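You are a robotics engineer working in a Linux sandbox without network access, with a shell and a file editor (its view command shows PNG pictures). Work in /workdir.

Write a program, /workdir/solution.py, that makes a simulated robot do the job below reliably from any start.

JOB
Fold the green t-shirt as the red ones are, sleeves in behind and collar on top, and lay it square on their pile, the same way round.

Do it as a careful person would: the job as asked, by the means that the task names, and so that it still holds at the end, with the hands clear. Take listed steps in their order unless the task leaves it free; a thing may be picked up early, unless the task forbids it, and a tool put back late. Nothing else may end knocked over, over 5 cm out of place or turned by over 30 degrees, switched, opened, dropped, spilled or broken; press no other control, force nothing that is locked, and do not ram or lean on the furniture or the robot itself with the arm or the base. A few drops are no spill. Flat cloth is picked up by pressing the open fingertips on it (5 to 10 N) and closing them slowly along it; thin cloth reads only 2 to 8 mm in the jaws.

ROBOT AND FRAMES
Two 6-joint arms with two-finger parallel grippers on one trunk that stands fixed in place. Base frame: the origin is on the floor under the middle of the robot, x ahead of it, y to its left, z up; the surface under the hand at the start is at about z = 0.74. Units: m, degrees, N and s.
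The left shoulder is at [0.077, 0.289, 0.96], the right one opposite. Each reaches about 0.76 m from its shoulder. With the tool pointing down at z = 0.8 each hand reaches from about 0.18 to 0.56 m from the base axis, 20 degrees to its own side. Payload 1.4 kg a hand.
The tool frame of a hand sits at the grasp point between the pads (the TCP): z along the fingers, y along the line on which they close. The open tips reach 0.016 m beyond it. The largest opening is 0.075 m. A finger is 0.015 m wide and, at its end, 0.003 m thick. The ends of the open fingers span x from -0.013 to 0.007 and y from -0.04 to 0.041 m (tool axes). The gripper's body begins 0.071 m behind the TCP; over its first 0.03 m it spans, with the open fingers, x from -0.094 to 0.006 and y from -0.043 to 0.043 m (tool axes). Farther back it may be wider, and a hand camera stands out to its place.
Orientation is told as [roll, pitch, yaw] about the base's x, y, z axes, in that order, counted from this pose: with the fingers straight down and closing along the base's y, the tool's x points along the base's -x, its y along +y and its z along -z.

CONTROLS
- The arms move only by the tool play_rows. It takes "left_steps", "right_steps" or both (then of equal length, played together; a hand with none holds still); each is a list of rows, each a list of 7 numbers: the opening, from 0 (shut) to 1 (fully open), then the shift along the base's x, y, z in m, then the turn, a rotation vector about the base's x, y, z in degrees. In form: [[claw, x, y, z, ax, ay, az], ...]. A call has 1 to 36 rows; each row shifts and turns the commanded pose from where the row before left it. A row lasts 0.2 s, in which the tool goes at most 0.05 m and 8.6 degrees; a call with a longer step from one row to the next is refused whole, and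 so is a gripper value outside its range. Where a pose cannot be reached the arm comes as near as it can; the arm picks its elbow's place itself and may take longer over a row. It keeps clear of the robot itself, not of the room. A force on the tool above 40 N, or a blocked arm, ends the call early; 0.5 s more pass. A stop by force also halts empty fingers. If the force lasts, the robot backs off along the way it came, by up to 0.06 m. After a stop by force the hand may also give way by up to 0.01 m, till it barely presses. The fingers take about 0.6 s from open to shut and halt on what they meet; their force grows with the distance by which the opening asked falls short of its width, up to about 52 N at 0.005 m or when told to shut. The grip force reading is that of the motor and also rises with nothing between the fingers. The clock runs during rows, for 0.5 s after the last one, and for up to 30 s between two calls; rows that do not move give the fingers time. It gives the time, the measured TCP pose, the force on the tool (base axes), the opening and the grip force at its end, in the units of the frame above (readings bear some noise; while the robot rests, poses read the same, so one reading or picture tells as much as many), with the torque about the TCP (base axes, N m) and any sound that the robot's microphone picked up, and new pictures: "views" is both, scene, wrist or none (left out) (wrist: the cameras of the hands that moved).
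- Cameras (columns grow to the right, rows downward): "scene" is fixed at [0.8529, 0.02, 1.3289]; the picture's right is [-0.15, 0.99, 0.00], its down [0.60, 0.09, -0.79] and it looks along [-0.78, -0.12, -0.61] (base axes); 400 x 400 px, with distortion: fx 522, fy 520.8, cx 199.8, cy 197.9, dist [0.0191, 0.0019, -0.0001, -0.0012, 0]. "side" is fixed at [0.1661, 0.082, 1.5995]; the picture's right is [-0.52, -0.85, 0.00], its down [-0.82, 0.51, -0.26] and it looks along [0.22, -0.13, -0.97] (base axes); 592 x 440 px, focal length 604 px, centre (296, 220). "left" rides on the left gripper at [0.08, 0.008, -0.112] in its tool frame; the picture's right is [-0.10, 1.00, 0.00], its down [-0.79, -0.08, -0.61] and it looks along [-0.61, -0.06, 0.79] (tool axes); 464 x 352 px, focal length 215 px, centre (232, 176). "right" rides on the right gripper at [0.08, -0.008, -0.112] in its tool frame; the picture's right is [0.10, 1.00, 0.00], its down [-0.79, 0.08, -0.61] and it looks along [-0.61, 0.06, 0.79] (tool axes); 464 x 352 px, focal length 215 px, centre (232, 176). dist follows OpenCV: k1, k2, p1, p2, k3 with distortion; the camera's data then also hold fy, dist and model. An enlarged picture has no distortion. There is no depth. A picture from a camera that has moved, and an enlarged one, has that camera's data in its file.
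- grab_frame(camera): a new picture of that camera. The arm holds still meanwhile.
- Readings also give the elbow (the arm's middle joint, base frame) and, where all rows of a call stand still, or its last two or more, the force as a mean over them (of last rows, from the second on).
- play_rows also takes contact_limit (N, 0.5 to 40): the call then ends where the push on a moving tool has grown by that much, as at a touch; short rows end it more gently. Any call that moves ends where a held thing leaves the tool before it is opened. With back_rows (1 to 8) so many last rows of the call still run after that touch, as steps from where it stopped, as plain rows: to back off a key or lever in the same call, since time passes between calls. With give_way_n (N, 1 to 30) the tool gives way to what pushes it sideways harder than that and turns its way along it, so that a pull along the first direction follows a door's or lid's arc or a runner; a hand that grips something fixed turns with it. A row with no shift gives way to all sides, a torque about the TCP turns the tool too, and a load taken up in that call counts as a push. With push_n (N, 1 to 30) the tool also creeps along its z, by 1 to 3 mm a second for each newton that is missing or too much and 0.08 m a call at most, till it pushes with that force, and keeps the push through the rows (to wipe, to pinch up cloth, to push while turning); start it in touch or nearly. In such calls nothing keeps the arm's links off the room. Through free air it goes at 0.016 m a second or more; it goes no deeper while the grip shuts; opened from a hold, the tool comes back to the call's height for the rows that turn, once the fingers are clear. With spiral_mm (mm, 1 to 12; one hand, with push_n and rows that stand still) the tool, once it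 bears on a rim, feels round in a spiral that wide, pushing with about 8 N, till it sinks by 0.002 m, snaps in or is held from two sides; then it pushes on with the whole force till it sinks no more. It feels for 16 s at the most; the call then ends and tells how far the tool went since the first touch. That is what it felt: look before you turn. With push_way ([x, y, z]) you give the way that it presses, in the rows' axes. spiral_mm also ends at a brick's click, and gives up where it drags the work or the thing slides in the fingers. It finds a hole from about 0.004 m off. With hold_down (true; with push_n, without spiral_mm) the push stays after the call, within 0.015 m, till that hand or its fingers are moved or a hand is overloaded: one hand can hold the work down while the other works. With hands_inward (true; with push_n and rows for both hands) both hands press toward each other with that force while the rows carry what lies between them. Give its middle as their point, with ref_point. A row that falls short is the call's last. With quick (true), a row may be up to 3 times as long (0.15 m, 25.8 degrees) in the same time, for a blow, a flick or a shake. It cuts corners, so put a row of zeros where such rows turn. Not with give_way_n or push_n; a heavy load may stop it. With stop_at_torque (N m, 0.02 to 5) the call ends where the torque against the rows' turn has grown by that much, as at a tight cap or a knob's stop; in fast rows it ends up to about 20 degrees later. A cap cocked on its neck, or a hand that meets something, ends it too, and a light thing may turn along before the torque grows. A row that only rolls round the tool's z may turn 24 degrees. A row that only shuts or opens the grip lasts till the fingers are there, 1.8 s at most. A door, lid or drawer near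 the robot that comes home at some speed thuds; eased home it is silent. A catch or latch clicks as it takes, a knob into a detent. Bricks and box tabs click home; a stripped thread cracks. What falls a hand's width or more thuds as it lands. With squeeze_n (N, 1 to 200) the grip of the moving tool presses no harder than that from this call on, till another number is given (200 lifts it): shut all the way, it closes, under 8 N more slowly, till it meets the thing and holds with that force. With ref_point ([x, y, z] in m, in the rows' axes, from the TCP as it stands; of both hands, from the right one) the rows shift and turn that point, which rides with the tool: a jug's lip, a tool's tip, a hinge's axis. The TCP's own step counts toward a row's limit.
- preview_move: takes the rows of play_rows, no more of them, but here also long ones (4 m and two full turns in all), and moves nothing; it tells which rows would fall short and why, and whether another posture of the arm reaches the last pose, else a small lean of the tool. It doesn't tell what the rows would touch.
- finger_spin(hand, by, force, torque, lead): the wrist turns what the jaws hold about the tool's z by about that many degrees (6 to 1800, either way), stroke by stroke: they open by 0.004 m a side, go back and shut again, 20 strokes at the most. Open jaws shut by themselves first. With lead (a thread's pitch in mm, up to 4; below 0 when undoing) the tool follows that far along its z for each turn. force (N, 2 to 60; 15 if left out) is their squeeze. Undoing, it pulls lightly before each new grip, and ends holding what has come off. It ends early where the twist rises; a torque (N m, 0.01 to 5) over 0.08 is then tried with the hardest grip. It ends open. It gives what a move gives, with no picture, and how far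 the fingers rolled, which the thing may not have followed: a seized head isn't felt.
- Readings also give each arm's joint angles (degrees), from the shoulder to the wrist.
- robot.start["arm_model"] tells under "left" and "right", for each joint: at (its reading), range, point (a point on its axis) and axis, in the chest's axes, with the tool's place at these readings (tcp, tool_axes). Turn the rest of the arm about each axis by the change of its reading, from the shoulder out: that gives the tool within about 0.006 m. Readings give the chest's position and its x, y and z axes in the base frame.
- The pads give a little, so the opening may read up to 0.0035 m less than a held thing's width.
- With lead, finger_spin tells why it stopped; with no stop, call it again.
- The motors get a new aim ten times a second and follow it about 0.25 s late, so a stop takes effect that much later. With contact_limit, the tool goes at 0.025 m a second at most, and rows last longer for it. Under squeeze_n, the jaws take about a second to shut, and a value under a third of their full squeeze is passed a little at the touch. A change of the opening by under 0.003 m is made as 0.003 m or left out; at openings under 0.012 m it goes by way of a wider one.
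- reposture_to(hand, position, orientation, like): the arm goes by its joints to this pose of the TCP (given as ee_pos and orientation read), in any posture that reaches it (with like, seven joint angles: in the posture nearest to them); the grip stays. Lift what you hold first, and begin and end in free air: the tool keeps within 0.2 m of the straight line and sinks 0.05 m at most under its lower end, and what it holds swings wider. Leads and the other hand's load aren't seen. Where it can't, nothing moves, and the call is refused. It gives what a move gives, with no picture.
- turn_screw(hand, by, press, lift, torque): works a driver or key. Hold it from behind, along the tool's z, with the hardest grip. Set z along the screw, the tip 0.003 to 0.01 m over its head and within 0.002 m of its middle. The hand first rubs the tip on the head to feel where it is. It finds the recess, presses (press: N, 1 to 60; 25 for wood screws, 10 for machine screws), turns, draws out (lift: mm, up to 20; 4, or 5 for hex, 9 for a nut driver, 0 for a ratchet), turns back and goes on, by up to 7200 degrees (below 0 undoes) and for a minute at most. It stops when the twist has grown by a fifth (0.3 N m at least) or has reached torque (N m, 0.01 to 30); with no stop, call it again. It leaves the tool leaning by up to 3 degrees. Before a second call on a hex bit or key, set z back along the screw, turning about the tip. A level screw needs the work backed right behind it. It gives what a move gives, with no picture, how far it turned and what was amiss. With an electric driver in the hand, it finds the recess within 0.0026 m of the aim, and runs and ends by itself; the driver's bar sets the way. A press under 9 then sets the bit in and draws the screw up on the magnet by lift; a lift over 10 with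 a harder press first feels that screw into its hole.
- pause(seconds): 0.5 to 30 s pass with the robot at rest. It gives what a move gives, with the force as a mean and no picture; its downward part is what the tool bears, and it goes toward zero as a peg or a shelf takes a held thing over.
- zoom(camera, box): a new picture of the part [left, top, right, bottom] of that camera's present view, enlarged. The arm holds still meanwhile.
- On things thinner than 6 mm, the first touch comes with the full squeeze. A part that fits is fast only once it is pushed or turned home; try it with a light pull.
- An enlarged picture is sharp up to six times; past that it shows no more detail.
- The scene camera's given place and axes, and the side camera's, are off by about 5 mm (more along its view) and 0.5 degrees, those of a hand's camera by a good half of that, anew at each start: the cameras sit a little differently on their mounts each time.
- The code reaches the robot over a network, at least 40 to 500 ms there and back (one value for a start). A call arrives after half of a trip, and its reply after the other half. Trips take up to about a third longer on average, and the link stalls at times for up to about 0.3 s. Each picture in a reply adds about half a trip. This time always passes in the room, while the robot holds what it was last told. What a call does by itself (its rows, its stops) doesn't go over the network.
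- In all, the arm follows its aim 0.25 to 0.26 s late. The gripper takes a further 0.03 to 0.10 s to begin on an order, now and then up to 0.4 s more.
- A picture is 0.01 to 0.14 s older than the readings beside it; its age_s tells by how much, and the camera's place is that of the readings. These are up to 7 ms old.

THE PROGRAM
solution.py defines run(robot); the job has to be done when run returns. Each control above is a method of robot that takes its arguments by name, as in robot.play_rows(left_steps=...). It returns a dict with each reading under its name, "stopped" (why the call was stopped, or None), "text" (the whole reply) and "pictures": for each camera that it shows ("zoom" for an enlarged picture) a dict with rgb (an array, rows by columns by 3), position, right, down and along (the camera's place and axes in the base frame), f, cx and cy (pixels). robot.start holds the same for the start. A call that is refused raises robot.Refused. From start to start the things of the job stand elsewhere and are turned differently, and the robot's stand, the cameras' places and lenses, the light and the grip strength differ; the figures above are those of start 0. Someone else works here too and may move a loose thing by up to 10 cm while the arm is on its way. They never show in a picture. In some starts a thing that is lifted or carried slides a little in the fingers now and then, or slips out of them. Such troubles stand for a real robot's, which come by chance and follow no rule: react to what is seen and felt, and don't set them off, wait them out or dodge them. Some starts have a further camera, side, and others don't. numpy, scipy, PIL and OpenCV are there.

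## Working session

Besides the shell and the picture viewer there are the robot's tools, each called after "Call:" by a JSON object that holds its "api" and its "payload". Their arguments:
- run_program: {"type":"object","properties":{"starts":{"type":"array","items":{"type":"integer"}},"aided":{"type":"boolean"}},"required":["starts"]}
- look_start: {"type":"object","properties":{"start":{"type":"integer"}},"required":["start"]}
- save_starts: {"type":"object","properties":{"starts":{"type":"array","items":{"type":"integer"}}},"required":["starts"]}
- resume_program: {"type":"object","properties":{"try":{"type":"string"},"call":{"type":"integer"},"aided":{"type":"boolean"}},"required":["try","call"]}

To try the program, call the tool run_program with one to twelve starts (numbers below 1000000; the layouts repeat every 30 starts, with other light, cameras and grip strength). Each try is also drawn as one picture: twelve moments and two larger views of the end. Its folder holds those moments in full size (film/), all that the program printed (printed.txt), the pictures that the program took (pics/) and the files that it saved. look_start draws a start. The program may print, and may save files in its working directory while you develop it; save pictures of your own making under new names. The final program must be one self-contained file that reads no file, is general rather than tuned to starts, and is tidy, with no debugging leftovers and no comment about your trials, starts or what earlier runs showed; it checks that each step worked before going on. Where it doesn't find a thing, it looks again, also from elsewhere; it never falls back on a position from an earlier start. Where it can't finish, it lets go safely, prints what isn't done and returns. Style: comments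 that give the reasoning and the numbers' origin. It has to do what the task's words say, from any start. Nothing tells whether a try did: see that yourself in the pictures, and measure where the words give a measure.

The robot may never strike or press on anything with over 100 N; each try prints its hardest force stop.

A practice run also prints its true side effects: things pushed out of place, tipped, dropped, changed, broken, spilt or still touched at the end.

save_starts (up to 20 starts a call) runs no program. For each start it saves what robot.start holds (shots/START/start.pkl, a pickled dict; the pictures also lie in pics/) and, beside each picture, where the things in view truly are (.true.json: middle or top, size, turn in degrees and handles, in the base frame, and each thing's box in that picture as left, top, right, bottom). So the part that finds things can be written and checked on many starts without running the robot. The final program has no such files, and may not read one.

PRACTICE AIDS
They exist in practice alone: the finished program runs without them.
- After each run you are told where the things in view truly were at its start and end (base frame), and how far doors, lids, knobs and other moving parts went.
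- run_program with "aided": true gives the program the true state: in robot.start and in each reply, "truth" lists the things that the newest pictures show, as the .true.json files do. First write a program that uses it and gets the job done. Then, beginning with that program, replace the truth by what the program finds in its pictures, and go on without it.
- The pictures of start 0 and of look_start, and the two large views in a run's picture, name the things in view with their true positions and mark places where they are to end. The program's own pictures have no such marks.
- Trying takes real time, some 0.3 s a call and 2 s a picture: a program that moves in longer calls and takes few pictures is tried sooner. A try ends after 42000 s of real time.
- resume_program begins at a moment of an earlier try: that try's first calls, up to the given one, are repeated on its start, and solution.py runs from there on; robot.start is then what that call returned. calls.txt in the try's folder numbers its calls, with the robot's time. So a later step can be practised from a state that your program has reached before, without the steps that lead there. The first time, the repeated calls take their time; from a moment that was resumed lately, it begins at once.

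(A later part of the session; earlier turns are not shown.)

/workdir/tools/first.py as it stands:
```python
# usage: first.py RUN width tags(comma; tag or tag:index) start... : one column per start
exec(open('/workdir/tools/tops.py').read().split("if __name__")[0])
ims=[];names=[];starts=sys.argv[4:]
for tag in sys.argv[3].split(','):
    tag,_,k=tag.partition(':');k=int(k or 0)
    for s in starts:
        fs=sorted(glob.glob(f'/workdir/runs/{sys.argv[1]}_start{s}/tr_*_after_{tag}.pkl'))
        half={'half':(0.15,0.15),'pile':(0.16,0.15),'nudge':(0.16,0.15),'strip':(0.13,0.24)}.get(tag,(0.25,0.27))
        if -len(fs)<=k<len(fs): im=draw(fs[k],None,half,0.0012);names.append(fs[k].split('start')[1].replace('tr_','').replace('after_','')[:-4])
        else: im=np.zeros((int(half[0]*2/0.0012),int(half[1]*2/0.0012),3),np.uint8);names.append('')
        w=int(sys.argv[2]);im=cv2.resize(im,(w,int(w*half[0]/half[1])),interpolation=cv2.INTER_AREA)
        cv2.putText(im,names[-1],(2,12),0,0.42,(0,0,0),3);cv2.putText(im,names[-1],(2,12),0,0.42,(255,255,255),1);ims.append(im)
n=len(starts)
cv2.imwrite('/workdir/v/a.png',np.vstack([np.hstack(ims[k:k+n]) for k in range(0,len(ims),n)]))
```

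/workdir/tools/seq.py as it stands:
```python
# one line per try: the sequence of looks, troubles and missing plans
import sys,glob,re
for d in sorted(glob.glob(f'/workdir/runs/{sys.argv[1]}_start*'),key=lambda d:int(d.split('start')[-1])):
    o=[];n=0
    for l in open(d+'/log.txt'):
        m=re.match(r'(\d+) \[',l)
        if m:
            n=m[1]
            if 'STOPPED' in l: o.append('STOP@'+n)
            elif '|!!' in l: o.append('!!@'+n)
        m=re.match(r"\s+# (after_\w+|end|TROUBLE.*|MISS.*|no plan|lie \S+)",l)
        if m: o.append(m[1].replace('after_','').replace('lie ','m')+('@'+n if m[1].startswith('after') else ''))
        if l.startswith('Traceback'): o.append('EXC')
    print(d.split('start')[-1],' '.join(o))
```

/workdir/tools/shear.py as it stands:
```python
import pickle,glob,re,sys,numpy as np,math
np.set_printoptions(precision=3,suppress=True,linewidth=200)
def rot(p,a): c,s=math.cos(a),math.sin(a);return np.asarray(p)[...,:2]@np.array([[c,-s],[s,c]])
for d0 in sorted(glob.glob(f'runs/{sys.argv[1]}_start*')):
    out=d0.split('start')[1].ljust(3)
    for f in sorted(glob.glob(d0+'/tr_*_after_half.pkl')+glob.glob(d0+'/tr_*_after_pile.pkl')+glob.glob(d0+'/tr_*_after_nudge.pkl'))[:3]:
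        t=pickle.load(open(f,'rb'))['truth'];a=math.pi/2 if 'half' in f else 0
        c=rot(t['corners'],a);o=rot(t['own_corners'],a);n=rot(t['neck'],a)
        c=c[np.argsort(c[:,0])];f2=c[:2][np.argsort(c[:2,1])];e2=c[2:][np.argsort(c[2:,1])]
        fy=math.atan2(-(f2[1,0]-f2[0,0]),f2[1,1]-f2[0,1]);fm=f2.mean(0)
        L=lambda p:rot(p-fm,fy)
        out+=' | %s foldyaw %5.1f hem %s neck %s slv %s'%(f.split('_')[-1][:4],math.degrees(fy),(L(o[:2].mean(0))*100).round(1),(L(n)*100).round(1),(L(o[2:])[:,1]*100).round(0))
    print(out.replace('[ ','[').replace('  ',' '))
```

Call:
{"api": "run_program", "payload": {"starts": [48,49,56,1,5,34,39,47,33,38,27,32], "aided": true}}

```text
start 48: the program ran to its end; ended at 219 s after 176 calls; force stops 0; side effects: none; picture: runs/021_start48/film.png
truly, at the start (base frame, m): green t-shirt middle [0.327, -0.148, 0.767], its own corners (two of the hem, then the upper outer ends) [[0.351, -0.064, 0.742], [0.335, -0.103, 0.742], [0.355, -0.214, 0.741], [0.304, -0.071, 0.751]], the middle of its top edge [0.358, -0.059, 0.743], 24% lying open; folded red t-shirt middle [0.36, -0.581, 0.771], turned -89.0 degrees; folded red t-shirt middle [0.37, -0.577, 0.75], turned -91.0 degrees
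truly, at the end (base frame, m): green t-shirt middle [0.349, -0.585, 0.795], its own corners (two of the hem, then the upper outer ends) [[0.475, -0.566, 0.787], [0.454, -0.626, 0.79], [0.319, -0.612, 0.797], [0.341, -0.637, 0.804]], the middle of its top edge [0.434, -0.598, 0.787], 27% lying open; folded red t-shirt middle [0.36, -0.581, 0.771], turned -89.0 degrees; folded red t-shirt middle [0.37, -0.577, 0.75], turned -91.0 degrees

start 49: the program ran to its end; ended at 254 s after 182 calls; force stops 0; side effects: none; picture: runs/021_start49/film.png
truly, at the start (base frame, m): green t-shirt middle [0.402, -0.167, 0.767], its own corners (two of the hem, then the upper outer ends) [[0.367, -0.087, 0.742], [0.38, -0.127, 0.742], [0.465, -0.2, 0.741], [0.335, -0.122, 0.751]], the middle of its top edge [0.369, -0.079, 0.743], 24% lying open; folded red t-shirt middle [0.36, -0.631, 0.771], turned -89.0 degrees; folded red t-shirt middle [0.37, -0.627, 0.75], turned -91.0 degrees
truly, at the end (base frame, m): green t-shirt middle [0.328, -0.632, 0.793], its own corners (two of the hem, then the upper outer ends) [[0.447, -0.62, 0.794], [0.445, -0.671, 0.798], [0.309, -0.655, 0.791], [0.329, -0.681, 0.803]], the middle of its top edge [0.406, -0.635, 0.787], 28% lying open; folded red t-shirt middle [0.36, -0.631, 0.771], turned -89.0 degrees; folded red t-shirt middle [0.37, -0.627, 0.75], turned -91.0 degrees

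start 56: the program ran to its end; ended at 294 s after 174 calls; force stops 0; side effects: none; picture: runs/021_start56/film.png
truly, at the start (base frame, m): green t-shirt middle [0.386, -0.125, 0.767], its own corners (two of the hem, then the upper outer ends) [[0.402, -0.039, 0.742], [0.391, -0.08, 0.742], [0.421, -0.188, 0.741], [0.356, -0.051, 0.751]], the middle of its top edge [0.408, -0.034, 0.743], 24% lying open; folded red t-shirt middle [0.36, -0.531, 0.771], turned -89.0 degrees; folded red t-shirt middle [0.37, -0.527, 0.75], turned -91.0 degrees
truly, at the end (base frame, m): green t-shirt middle [0.34, -0.53, 0.793], its own corners (two of the hem, then the upper outer ends) [[0.465, -0.517, 0.8], [0.467, -0.598, 0.792], [0.336, -0.585, 0.79], [0.328, -0.579, 0.806]], the middle of its top edge [0.421, -0.516, 0.789], 31% lying open; folded red t-shirt middle [0.36, -0.531, 0.771], turned -89.0 degrees; folded red t-shirt middle [0.37, -0.527, 0.75], turned -91.0 degrees

start 1: the program ran to its end; ended at 282 s after 174 calls; force stops 0; side effects: none; picture: runs/021_start1/film.png
truly, at the start (base frame, m): green t-shirt middle [0.377, -0.067, 0.767], its own corners (two of the hem, then the upper outer ends) [[0.355, 0.018, 0.742], [0.362, -0.024, 0.742], [0.434, -0.11, 0.741], [0.318, -0.012, 0.751]], the middle of its top edge [0.359, 0.025, 0.743], 24% lying open; folded red t-shirt middle [0.36, -0.481, 0.771], turned -89.0 degrees; folded red t-shirt middle [0.37, -0.477, 0.75], turned -91.0 degrees
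truly, at the end (base frame, m): green t-shirt middle [0.329, -0.49, 0.794], its own corners (two of the hem, then the upper outer ends) [[0.454, -0.473, 0.798], [0.443, -0.526, 0.795], [0.319, -0.546, 0.794], [0.325, -0.531, 0.8]], the middle of its top edge [0.412, -0.492, 0.787], 28% lying open; folded red t-shirt middle [0.36, -0.481, 0.771], turned -89.0 degrees; folded red t-shirt middle [0.37, -0.477, 0.75], turned -91.0 degrees

start 5: the program ran to its end; ended at 264 s after 180 calls; force stops 0; side effects: none; picture: runs/021_start5/film.png
truly, at the start (base frame, m): green t-shirt middle [0.418, -0.192, 0.767], its own corners (two of the hem, then the upper outer ends) [[0.427, -0.106, 0.742], [0.419, -0.147, 0.742], [0.457, -0.252, 0.741], [0.382, -0.121, 0.751]], the middle of its top edge [0.433, -0.1, 0.743], 24% lying open; folded red t-shirt middle [0.36, -0.581, 0.771], turned -89.0 degrees; folded red t-shirt middle [0.37, -0.577, 0.75], turned -91.0 degrees
truly, at the end (base frame, m): green t-shirt middle [0.333, -0.584, 0.792], its own corners (two of the hem, then the upper outer ends) [[0.468, -0.556, 0.798], [0.453, -0.642, 0.798], [0.327, -0.544, 0.796], [0.311, -0.613, 0.793]], the middle of its top edge [0.42, -0.589, 0.787], 30% lying open; folded red t-shirt middle [0.36, -0.581, 0.771], turned -89.0 degrees; folded red t-shirt middle [0.37, -0.577, 0.75], turned -91.0 degrees

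start 34: the program ran to its end; ended at 258 s after 176 calls; force stops 0; side effects: none; picture: runs/021_start34/film.png
truly, at the start (base frame, m): green t-shirt middle [0.371, -0.178, 0.767], its own corners (two of the hem, then the upper outer ends) [[0.358, -0.092, 0.742], [0.36, -0.134, 0.742], [0.424, -0.226, 0.741], [0.318, -0.118, 0.751]], the middle of its top edge [0.362, -0.085, 0.743], 24% lying open; folded red t-shirt middle [0.36, -0.681, 0.771], turned -89.0 degrees; folded red t-shirt middle [0.37, -0.677, 0.75], turned -91.0 degrees
truly, at the end (base frame, m): green t-shirt middle [0.325, -0.683, 0.793], its own corners (two of the hem, then the upper outer ends) [[0.458, -0.668, 0.795], [0.446, -0.71, 0.8], [0.277, -0.707, 0.79], [0.319, -0.735, 0.803]], the middle of its top edge [0.4, -0.684, 0.787], 29% lying open; folded red t-shirt middle [0.36, -0.681, 0.771], turned -89.0 degrees; folded red t-shirt middle [0.37, -0.677, 0.75], turned -91.0 degrees

start 39: the program ran to its end; ended at 222 s after 177 calls; force stops 0; side effects: none; picture: runs/021_start39/film.png
truly, at the start (base frame, m): green t-shirt middle [0.344, -0.027, 0.767], its own corners (two of the hem, then the upper outer ends) [[0.376, 0.053, 0.742], [0.357, 0.016, 0.742], [0.365, -0.096, 0.741], [0.329, 0.052, 0.751]], the middle of its top edge [0.384, 0.057, 0.743], 24% lying open; folded red t-shirt middle [0.36, -0.481, 0.771], turned -89.0 degrees; folded red t-shirt middle [0.37, -0.477, 0.75], turned -91.0 degrees
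truly, at the end (base frame, m): green t-shirt middle [0.351, -0.485, 0.793], its own corners (two of the hem, then the upper outer ends) [[0.464, -0.47, 0.79], [0.446, -0.536, 0.792], [0.397, -0.486, 0.787], [0.354, -0.534, 0.803]], the middle of its top edge [0.446, -0.474, 0.789], 27% lying open; folded red t-shirt middle [0.36, -0.481, 0.771], turned -89.0 degrees; folded red t-shirt middle [0.37, -0.477, 0.75], turned -91.0 degrees

start 47: the program ran to its end; ended at 265 s after 188 calls; force stops 0; side effects: none; picture: runs/021_start47/film.png
truly, at the start (base frame, m): green t-shirt middle [0.52, -0.099, 0.767], its own corners (two of the hem, then the upper outer ends) [[0.509, -0.013, 0.742], [0.511, -0.055, 0.742], [0.572, -0.149, 0.741], [0.469, -0.037, 0.751]], the middle of its top edge [0.514, -0.006, 0.743], 24% lying open; folded red t-shirt middle [0.46, -0.581, 0.771], turned -89.0 degrees; folded red t-shirt middle [0.47, -0.577, 0.75], turned -91.0 degrees
truly, at the end (base frame, m): green t-shirt middle [0.426, -0.59, 0.792], its own corners (two of the hem, then the upper outer ends) [[0.565, -0.576, 0.798], [0.55, -0.627, 0.793], [0.459, -0.565, 0.79], [0.414, -0.647, 0.795]], the middle of its top edge [0.497, -0.569, 0.791], 30% lying open; folded red t-shirt middle [0.46, -0.581, 0.771], turned -89.0 degrees; folded red t-shirt middle [0.47, -0.577, 0.75], turned -91.0 degrees

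start 33: the program ran to its end; ended at 309 s after 221 calls; force stops 0; side effects: none; picture: runs/021_start33/film.png
truly, at the start (base frame, m): green t-shirt middle [0.383, -0.029, 0.767], its own corners (two of the hem, then the upper outer ends) [[0.382, 0.058, 0.742], [0.378, 0.016, 0.742], [0.428, -0.084, 0.741], [0.339, 0.038, 0.751]], the middle of its top edge [0.387, 0.064, 0.743], 24% lying open; folded red t-shirt middle [0.41, -0.431, 0.771], turned -89.0 degrees
truly, at the end (base frame, m): green t-shirt middle [0.356, 0.024, 0.745], its own corners (two of the hem, then the upper outer ends) [[0.278, -0.213, 0.751], [0.406, -0.023, 0.744], [0.259, 0.283, 0.742], [0.561, -0.095, 0.75]], the middle of its top edge [0.48, 0.153, 0.742], 70% lying open; folded red t-shirt middle [0.408, -0.431, 0.771], turned -87.0 degrees; folded red t-shirt middle [0.42, -0.427, 0.75], turned -91.0 degrees

start 38: the program ran to its end; ended at 234 s after 171 calls; force stops 0; side effects: none; picture: runs/021_start38/film.png
truly, at the start (base frame, m): green t-shirt middle [0.362, -0.208, 0.767], its own corners (two of the hem, then the upper outer ends) [[0.366, -0.121, 0.742], [0.36, -0.162, 0.742], [0.405, -0.265, 0.741], [0.322, -0.138, 0.751]], the middle of its top edge [0.371, -0.114, 0.743], 24% lying open; folded red t-shirt middle [0.41, -0.681, 0.771], turned -89.0 degrees; folded red t-shirt middle [0.42, -0.677, 0.75], turned -91.0 degrees
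truly, at the end (base frame, m): green t-shirt middle [0.389, -0.682, 0.793], its own corners (two of the hem, then the upper outer ends) [[0.506, -0.673, 0.793], [0.504, -0.729, 0.796], [0.385, -0.631, 0.791], [0.398, -0.736, 0.8]], the middle of its top edge [0.475, -0.682, 0.788], 28% lying open; folded red t-shirt middle [0.41, -0.681, 0.771], turned -89.0 degrees; folded red t-shirt middle [0.42, -0.677, 0.75], turned -91.0 degrees

start 27: the program ran to its end; ended at 282 s after 194 calls; force stops 0; side effects: none; picture: runs/021_start27/film.png
truly, at the start (base frame, m): green t-shirt middle [0.492, -0.352, 0.767], its own corners (two of the hem, then the upper outer ends) [[0.497, -0.265, 0.742], [0.491, -0.307, 0.742], [0.534, -0.409, 0.741], [0.452, -0.282, 0.751]], the middle of its top edge [0.502, -0.259, 0.743], 24% lying open; folded red t-shirt middle [0.46, -0.731, 0.771], turned -89.0 degrees; folded red t-shirt middle [0.47, -0.727, 0.75], turned -91.0 degrees
truly, at the end (base frame, m): green t-shirt middle [0.432, -0.732, 0.795], its own corners (two of the hem, then the upper outer ends) [[0.552, -0.726, 0.799], [0.557, -0.841, 0.786], [0.469, -0.714, 0.788], [0.43, -0.774, 0.812]], the middle of its top edge [0.458, -0.709, 0.819], 30% lying open; folded red t-shirt middle [0.46, -0.731, 0.771], turned -89.0 degrees; folded red t-shirt middle [0.47, -0.727, 0.75], turned -91.0 degrees

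start 32: the program ran to its end; ended at 288 s after 214 calls; force stops 0; side effects: none; picture: runs/021_start32/film.png
truly, at the start (base frame, m): green t-shirt middle [0.469, -0.303, 0.767], its own corners (two of the hem, then the upper outer ends) [[0.451, -0.218, 0.742], [0.456, -0.26, 0.742], [0.525, -0.348, 0.741], [0.413, -0.246, 0.751]], the middle of its top edge [0.454, -0.211, 0.743], 24% lying open
truly, at the end (base frame, m): green t-shirt middle [0.358, -0.103, 0.735], its own corners (two of the hem, then the upper outer ends) [[0.287, 0.16, 0.699], [0.425, -0.044, 0.746], [0.27, -0.34, 0.681], [0.557, 0.003, 0.747]], the middle of its top edge [0.465, -0.238, 0.742], 61% lying open
```

```bash
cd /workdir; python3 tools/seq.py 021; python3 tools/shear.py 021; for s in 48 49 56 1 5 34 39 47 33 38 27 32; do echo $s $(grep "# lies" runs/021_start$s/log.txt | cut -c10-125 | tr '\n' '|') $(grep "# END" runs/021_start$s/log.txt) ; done
```

```text
1 start@56 m0.29 spread@76 m0.59 hem@87 m1.42 side@98 m1.23 over@109 m0.83 strip@122 half@135 pile@162 nudge@171
5 start@56 m0.28 spread@76 m0.62 hem@87 m1.25 side@101 m1.29 over@113 m0.85 strip@126 half@139 pile@168 nudge@177
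27 start@60 m0.27 spread@81 m0.61 hem@92 m1.0 side@103 m1.18 over@116 m0.74 strip@131 half@144 pile@173 nudge@182 nudge@191
32 start@60 m0.27 spread@81 m0.77 MISS the cloth isn't where it was seen spread@89 m0.76 side@100 m0.79 MISS the cloth isn't where it was seen side@106 m0.58 no plan no plan MISS the cloth isn't where it was seen side@113 m0.79 side@124 m1.0 MISS the cloth isn't where it was seen side@130 m0.53 MISS the cloth isn't where it was seen side@136 m0.87 side@148 m0.83 MISS the fingers missed the cloth side@156 m0.85 side@167 m0.9 MISS the cloth isn't where it was seen side@173 m0.59 no plan no plan MISS the cloth isn't where it was seen side@178 m0.9 over@190 m0.83 MISS the cloth isn't where it was seen over@196 m0.51 no plan no plan
33 start@56 m0.27 spread@77 m0.62 hem@88 m1.17 STOP@93 side@99 m0.3 spread@120 m0.85 side@132 m0.81 over@143 m0.82 strip@156 no plan no plan half@169 pile@194 nudge@203 m0.34
34 start@56 m0.29 spread@77 m0.63 hem@89 m1.29 side@100 m1.34 over@111 m0.87 strip@124 no plan half@137 pile@164 nudge@173
38 start@56 m0.28 spread@76 m0.58 hem@87 m0.93 side@97 m1.25 over@108 m0.85 strip@121 half@134 pile@159 nudge@168
39 start@56 m0.27 spread@77 m0.67 hem@88 m1.26 side@100 m1.16 over@112 m0.87 strip@125 half@138 pile@165 nudge@174
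47 start@56 m0.27 spread@76 m0.75 hem@87 m1.23 side@98 m1.03 over@112 m0.84 strip@127 half@140 pile@167 nudge@176 nudge@185
48 start@58 m0.28 spread@79 m0.38 hem@95 m1.02 no plan side@106 m0.84 over@118 m0.88 strip@131 half@144 pile@173
49 start@56 m0.27 spread@80 m0.63 hem@94 m1.27 side@109 m1.21 over@121 m0.87 strip@134 half@147 pile@170 nudge@179
56 start@56 m0.3 spread@76 m0.72 hem@87 m1.38 side@98 m1.03 over@109 m0.77 strip@122 half@135 pile@162 nudge@171
1  | half foldyaw -3.4 hem [20.3 -0. ] neck [9.8 -0.3] slv [-5. -4.] | pile foldyaw -11.8 hem [20.9 -1. ] neck [17.6 -0.9] slv [-6. -5.] | nudg foldyaw -2.0 hem [20.8 -1. ] neck [17.1 -0.4] slv [-6. -5.]
27 | half foldyaw  1.2 hem [19.9 -2.6] neck [8. 0.8] slv [2. -6.] | pile foldyaw -13.0 hem [21.3 -3.1] neck [11.6 1.7] slv [2. -4.] | nudg foldyaw -0.3 hem [21.5 -5.3] neck [12.1 1.8] slv [1. -5.]
32 
33 | half foldyaw  0.3 hem [20.8 -2.2] neck [11. -2.3] slv [-1. -7.] | pile foldyaw -18.9 hem [20.9 2.3] neck [13.6 0.4] slv [-0. -5.] | nudg foldyaw -5.5 hem [22.7 -2.8] neck [13.4 0.5] slv [-1. -5.]
34 | half foldyaw -3.3 hem [20.2 -1.4] neck [17. -0.6] slv [-2. -5.] | pile foldyaw -9.3 hem [21.6 -0.9] neck [16.8 -1.1] slv [-3. -6.] | nudg foldyaw  0.3 hem [21.6 -1.1] neck [16.4 -0.5] slv [-3. -6.]
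38 | half foldyaw  2.6 hem [19.9 -0.9] neck [11.7 -0.6] slv [5. -5.] | pile foldyaw -11.1 hem [20.3 0.1] neck [17.8 0.5] slv [6. -5.] | nudg foldyaw -5.9 hem [20.7 -0.3] neck [17.6 1.3] slv [5. -5.]
39 | half foldyaw -1.3 hem [19.3 -1.8] neck [8.3 0.7] slv [-0. -5.] | pile foldyaw -4.7 hem [20.2 -2.1] neck [19.5 -0. ] slv [-0. -6.] | nudg foldyaw  4.4 hem [19.5 -3.7] neck [18.8 -0.7] slv [-2. -6.]
47 | half foldyaw  2.3 hem [21. -0.6] neck [9.7 0.6] slv [3. -6.] | pile foldyaw -16.4 hem [20.6 2.3] neck [16.8 1.6] slv [4. -5.] | nudg foldyaw -6.9 hem [22.2 -1.1] neck [16.4 1.5] slv [2. -6.]
48 | half foldyaw  0.3 hem [19.4 -0.5] neck [9.7 0.1] slv [-3. -5.] | pile foldyaw -5.4 hem [20.9 -0.2] neck [17.8 -0.7] slv [-3. -5.]
49 | half foldyaw  1.2 hem [19.8 -1.9] neck [9.6 -1. ] slv [-3. -5.] | pile foldyaw -5.9 hem [20.6 -2.2] neck [16.8 -1.5] slv [-3. -6.] | nudg foldyaw  1.4 hem [20.6 -2.2] neck [16.6 -1. ] slv [-3. -5.]
5  | half foldyaw -2.5 hem [20.2 -0.2] neck [9.3 -0. ] slv [4. -3.] | pile foldyaw -7.5 hem [20.7 -0.1] neck [17.2 -0.5] slv [4. -3.] | nudg foldyaw -3.1 hem [21.4 -0.5] neck [17.3 0.3] slv [4. -3.]
56 | half foldyaw  1.2 hem [20. -2.4] neck [7.2 1.3] slv [-6. -6.] | pile foldyaw -14.0 hem [22.2 -1.4] neck [17.9 1.1] slv [-5. -6.] | nudg foldyaw -0.0 hem [21.6 -3.4] neck [17.1 0.7] slv [-6. -6.]
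48 [ 0.009 -0.005] -2.8 [0.216 0.178] askew 0.014 out 0.005 fill 1.01 chest [-0.057 -0.009] creases 4.1| # END None
49 [ 0.004 -0.021] -8.2 [0.222 0.184] askew 0.038 out 0.006 fill 1.0 chest [-0.056 -0.017] creases 0.0| [-0.012 -0.004] -1.2 [0.226 0.178] askew 0.014 out 0.002 fill 1.0 chest [-0.058 -0.006] creases 4.5| # END None
56 [ 0.018 -0.024] -12.7 [0.217 0.185] askew 0.05 out 0.004 fill 0.99 chest [-0.061 -0.013] creases 0.0| [ 0.003 -0.003] -2.9 [0.225 0.188] askew 0.009 out 0.006 fill 1.02 chest [-0.066 -0.004] creases 5.6| # END None
1 [ 0.014 -0.025] -11.1 [0.213 0.174] askew 0.047 out 0.007 fill 0.99 chest [-0.06 -0.02] creases 4.8| [-0.01 -0.009] -2.5 [0.221 0.178] askew 0.014 out 0.004 fill 1.01 chest [-0.064 -0.015] creases 6.8| # END None
5 [ 0.003 -0.005] -5.5 [0.216 0.184] askew 0.016 out 0.004 fill 1.02 chest [-0.058 -0.015] creases 5.1| [-0.002 -0.003] -2.4 [0.219 0.184] askew 0.007 out 0.004 fill 1.02 chest [-0.06 -0.013] creases 3.3| # END None
34 [ 0.012 -0.024] -12.0 [0.218 0.176] askew 0.048 out 0.009 fill 0.99 chest [-0.064 -0.016] creases 0.2| [-0.008 -0.003] -2.0 [0.228 0.172] askew 0.011 out 0.006 fill 1.02 chest [-0.072 -0.01 ] creases 2.0| # END None
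39 [ 0.011 -0.014] -5.9 [0.206 0.178] askew 0.025 out 0.003 fill 1.0 chest [-0.041 -0.007] creases 0.7| [ 0.001 -0.005] -1.8 [0.208 0.182] askew 0.008 out 0.008 fill 1.02 chest [-0.043 0.001] creases 0.0| # END None
47 [ 0.015 -0.029] -10.0 [0.215 0.18 ] askew 0.049 out 0.006 fill 0.97 chest [-0.059 -0.018] creases 0.2| [ 0.002 -0.014] -8.4 [0.228 0.176] askew 0.032 out 0.012 fill 1.02 chest [-0.067 -0.012] creases 4.9| [-0.008 -0.011] -3.2 [0.23 0.177] askew 0.018 out 0.017 fill 1.04 chest [-0.071 -0.014] creases 6.6| # END sticks out
33 [ 0.008 -0.032] -12.3 [0.226 0.167] askew 0.058 out 0.006 fill 0.95 chest [-0.081 -0.024] creases 10.4|
38 [ 0.009 -0.013] -7.4 [0.209 0.182] askew 0.027 out 0.005 fill 1.01 chest [-0.05 -0.014] creases 0.0| [-0.001 -0.006] -2.7 [0.213 0.181] askew 0.011 out 0.002 fill 1.02 chest [-0.052 -0.012] creases 0.0| # END None
27 [ 0.021 -0.023] -11.7 [0.206 0.16 ] askew 0.046 out 0.013 fill 1.01 chest [-0.06 -0.003] creases 6.7| [ 0.003 -0.014] -4.0 [0.214 0.171] askew 0.022 out 0.004 fill 1.02 chest [-0.062 0.012] creases 14.3| [-0.005 -0.01 ] -3.8 [0.215 0.181] askew 0.017 out 0.006 fill 1.02 chest [-0.065 0.019] creases 17.2| # END has its collar off the middle
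32
```

```bash
cd /workdir; python3 tools/first.py 021 250 strip,half,pile,nudge:-1 48 49 56 1 5 34; cp v/a.png v/b.png; python3 tools/first.py 021 250 strip,half,pile,nudge:-1 39 47 33 38 27 32
```

```text
(no output)
```

View /workdir/v/b.png

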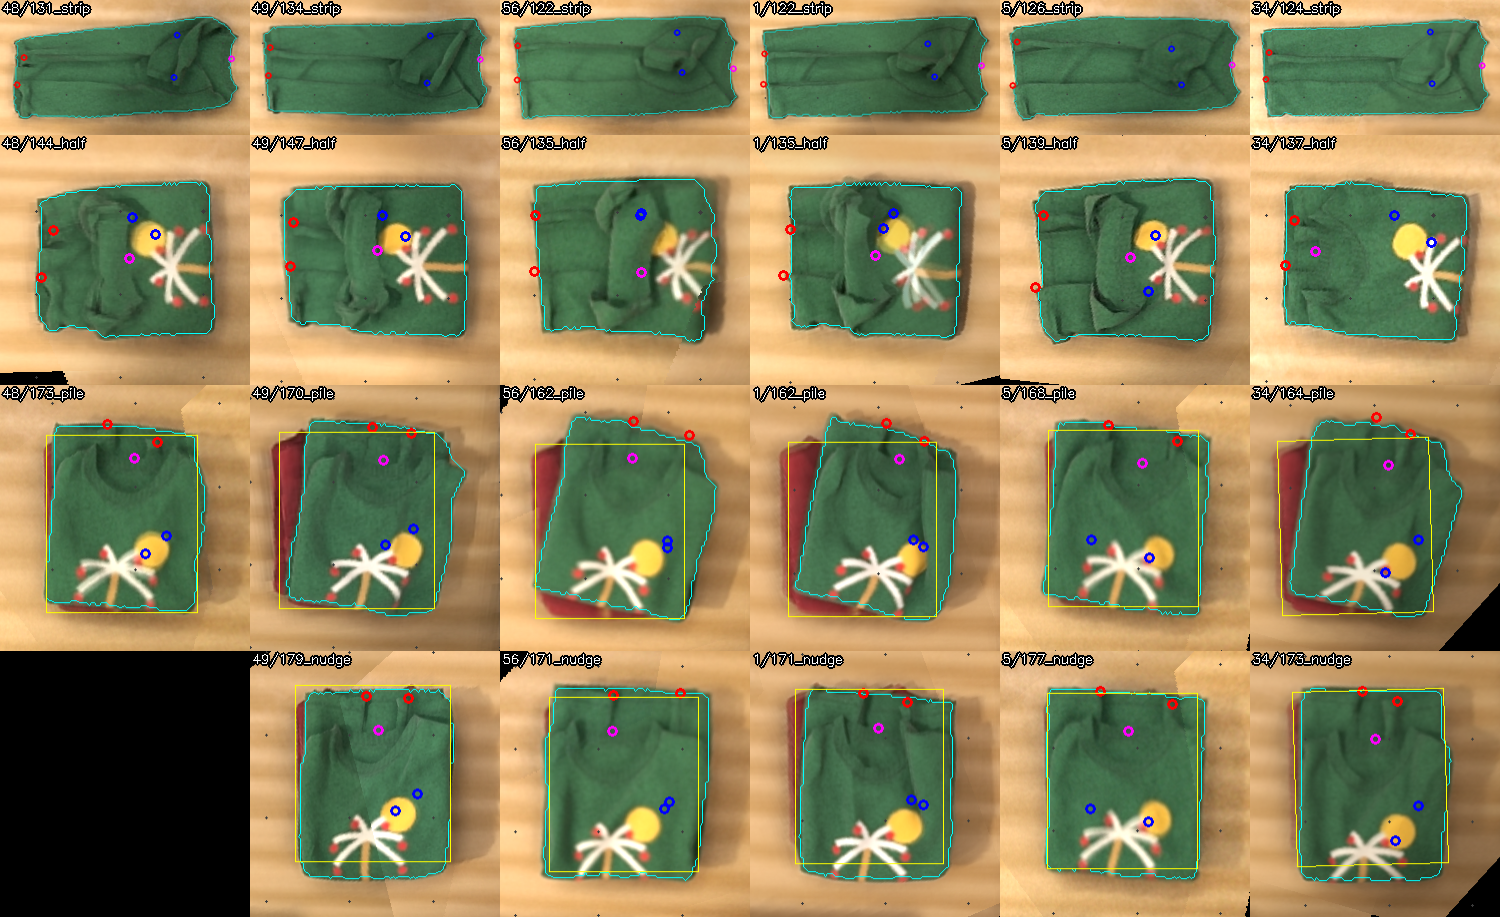

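View /workdir/v/a.png

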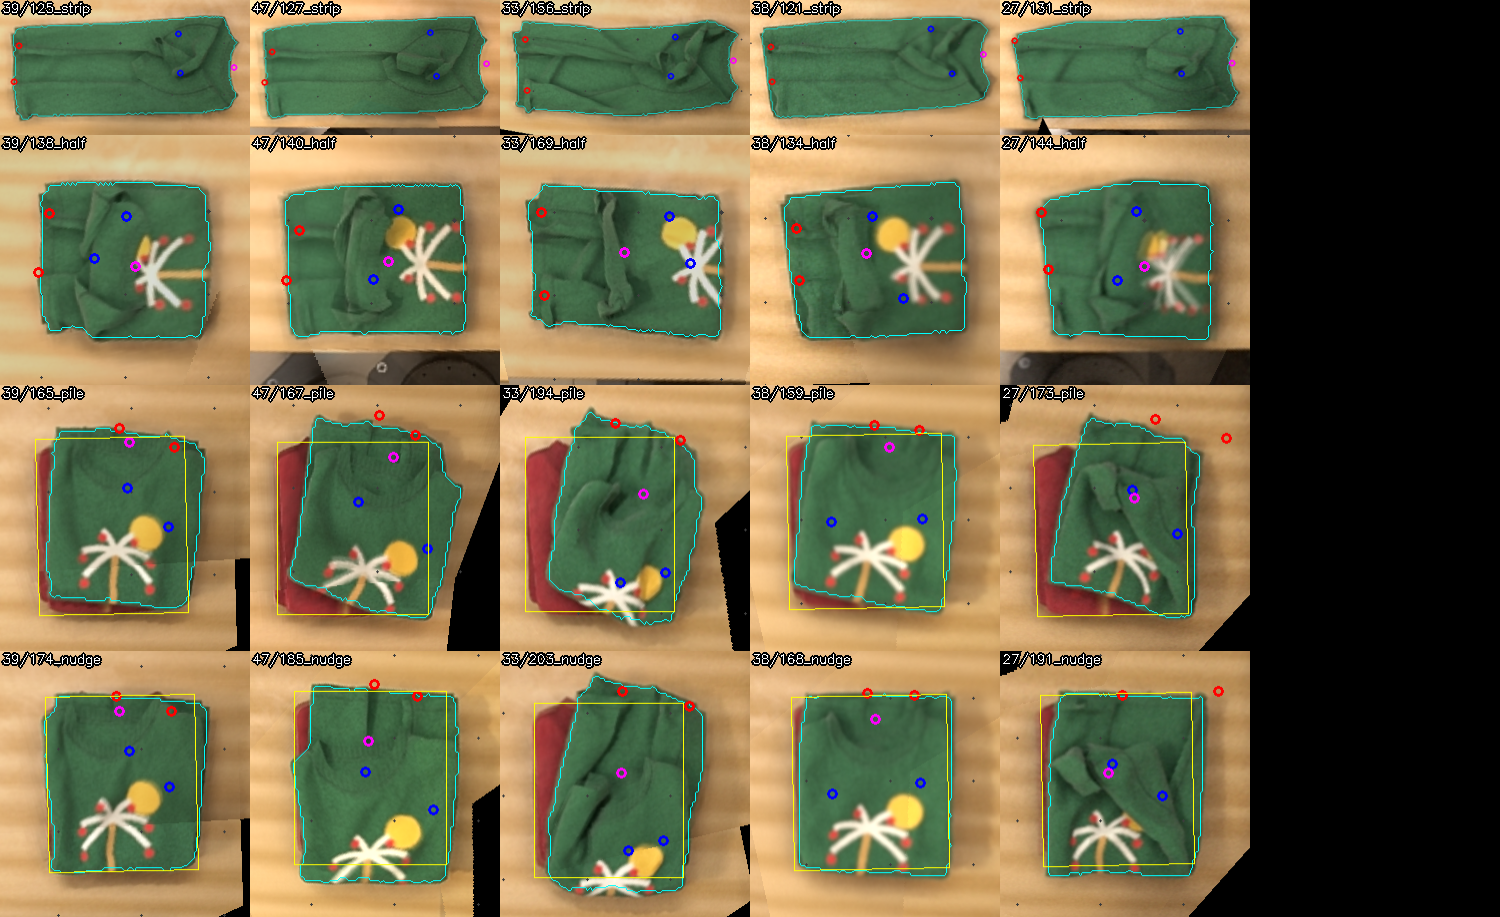

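```bash
cd /workdir; wc -l src/*.py exp/e14.py; cat exp/e14.py
```

```text
  164 src/a_arm.py
  238 src/b_cal.py
  235 src/c_rig.py
  172 src/d_see.py
   97 src/d_shirt.py
  293 src/e_work.py
  560 src/f_job.py
   23 exp/e14.py
 1782 total
def arc_round(rise): return [((1-math.cos(a))/2,rise/2*math.sin(a)) for a in np.radians([30,60,90,120,150,180])]
def arc_low(rise): return [(g,rise/2*h) for g,h in [(0.07,0.5),(0.2,0.85),(0.38,1),(0.58,0.8),(0.76,0.4),(0.9,0.1),(1,0)]]
ORDER=[48,49,56,1,5,34,39,47,33,38,27,32]
LIFTS=(([0,.03,.12,.2,.3,.4],[.014,.02,.06,.06,.03,-.017]),([0,.03,.12,.2,.3,.42],[.014,.022,.085,.085,.04,-.017]))
HITCH=((0.012,0.02,0),(0.015,0.015,45),(0.022,0.012,90))
@guarded
def run(robot):
    V=variant(robot);K=ORDER.index(V) if V in ORDER else V%12
    H=(0,1,2,1,0,1,2,0,1,0,2,2)[K]
    rise,drop,over=((0.45,0.05,0.085),(0.45,0.04,0.095),(0.4,0.06,0.105))[K%3]
    OPT.update(root=1,flap={'left':(0.005,0.015),'right':((0.005,0.025),(0.015,0.025),(0.025,0.03),(0.015,0.02))[K%4]},lean=(0,25)[K//2%2],
               sleeve=['cuff','shoulder'] if K in (4,9) else ['shoulder','cuff'],flap_arc=arc_low(0.8),arc=arc_round(rise),drop=drop,over=over,lift=LIFTS[K%2],hitch=HITCH[H][:2],slant=HITCH[H][2])
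    J=Job(robot);trace('variant',K,{k:v for k,v in OPT.items() if 'arc' not in k})
    for n in range(30):
        if time.time()-_T0>(5400 if J.last() in ('over','strip','half','pile','nudge') else 3900) and J.last() not in ('pile','nudge'): break
        try:
            if J.advance(False):
                q=J.rig.reach("right", at(J.pile.world([-0.1, 0.22]), 0.86), -70, 20 * way(-70))
                if q is not None: J.rig.travel({"right":q}, rest=1)
                snap(J.rig, "end", ("side", "right"));trace('END',J.undone);return
        except Miss as t: trace('MISS',t)
        except Trouble as t:
            trace('TROUBLE',t);snap(J.rig,'trouble');J.stand_back()
```

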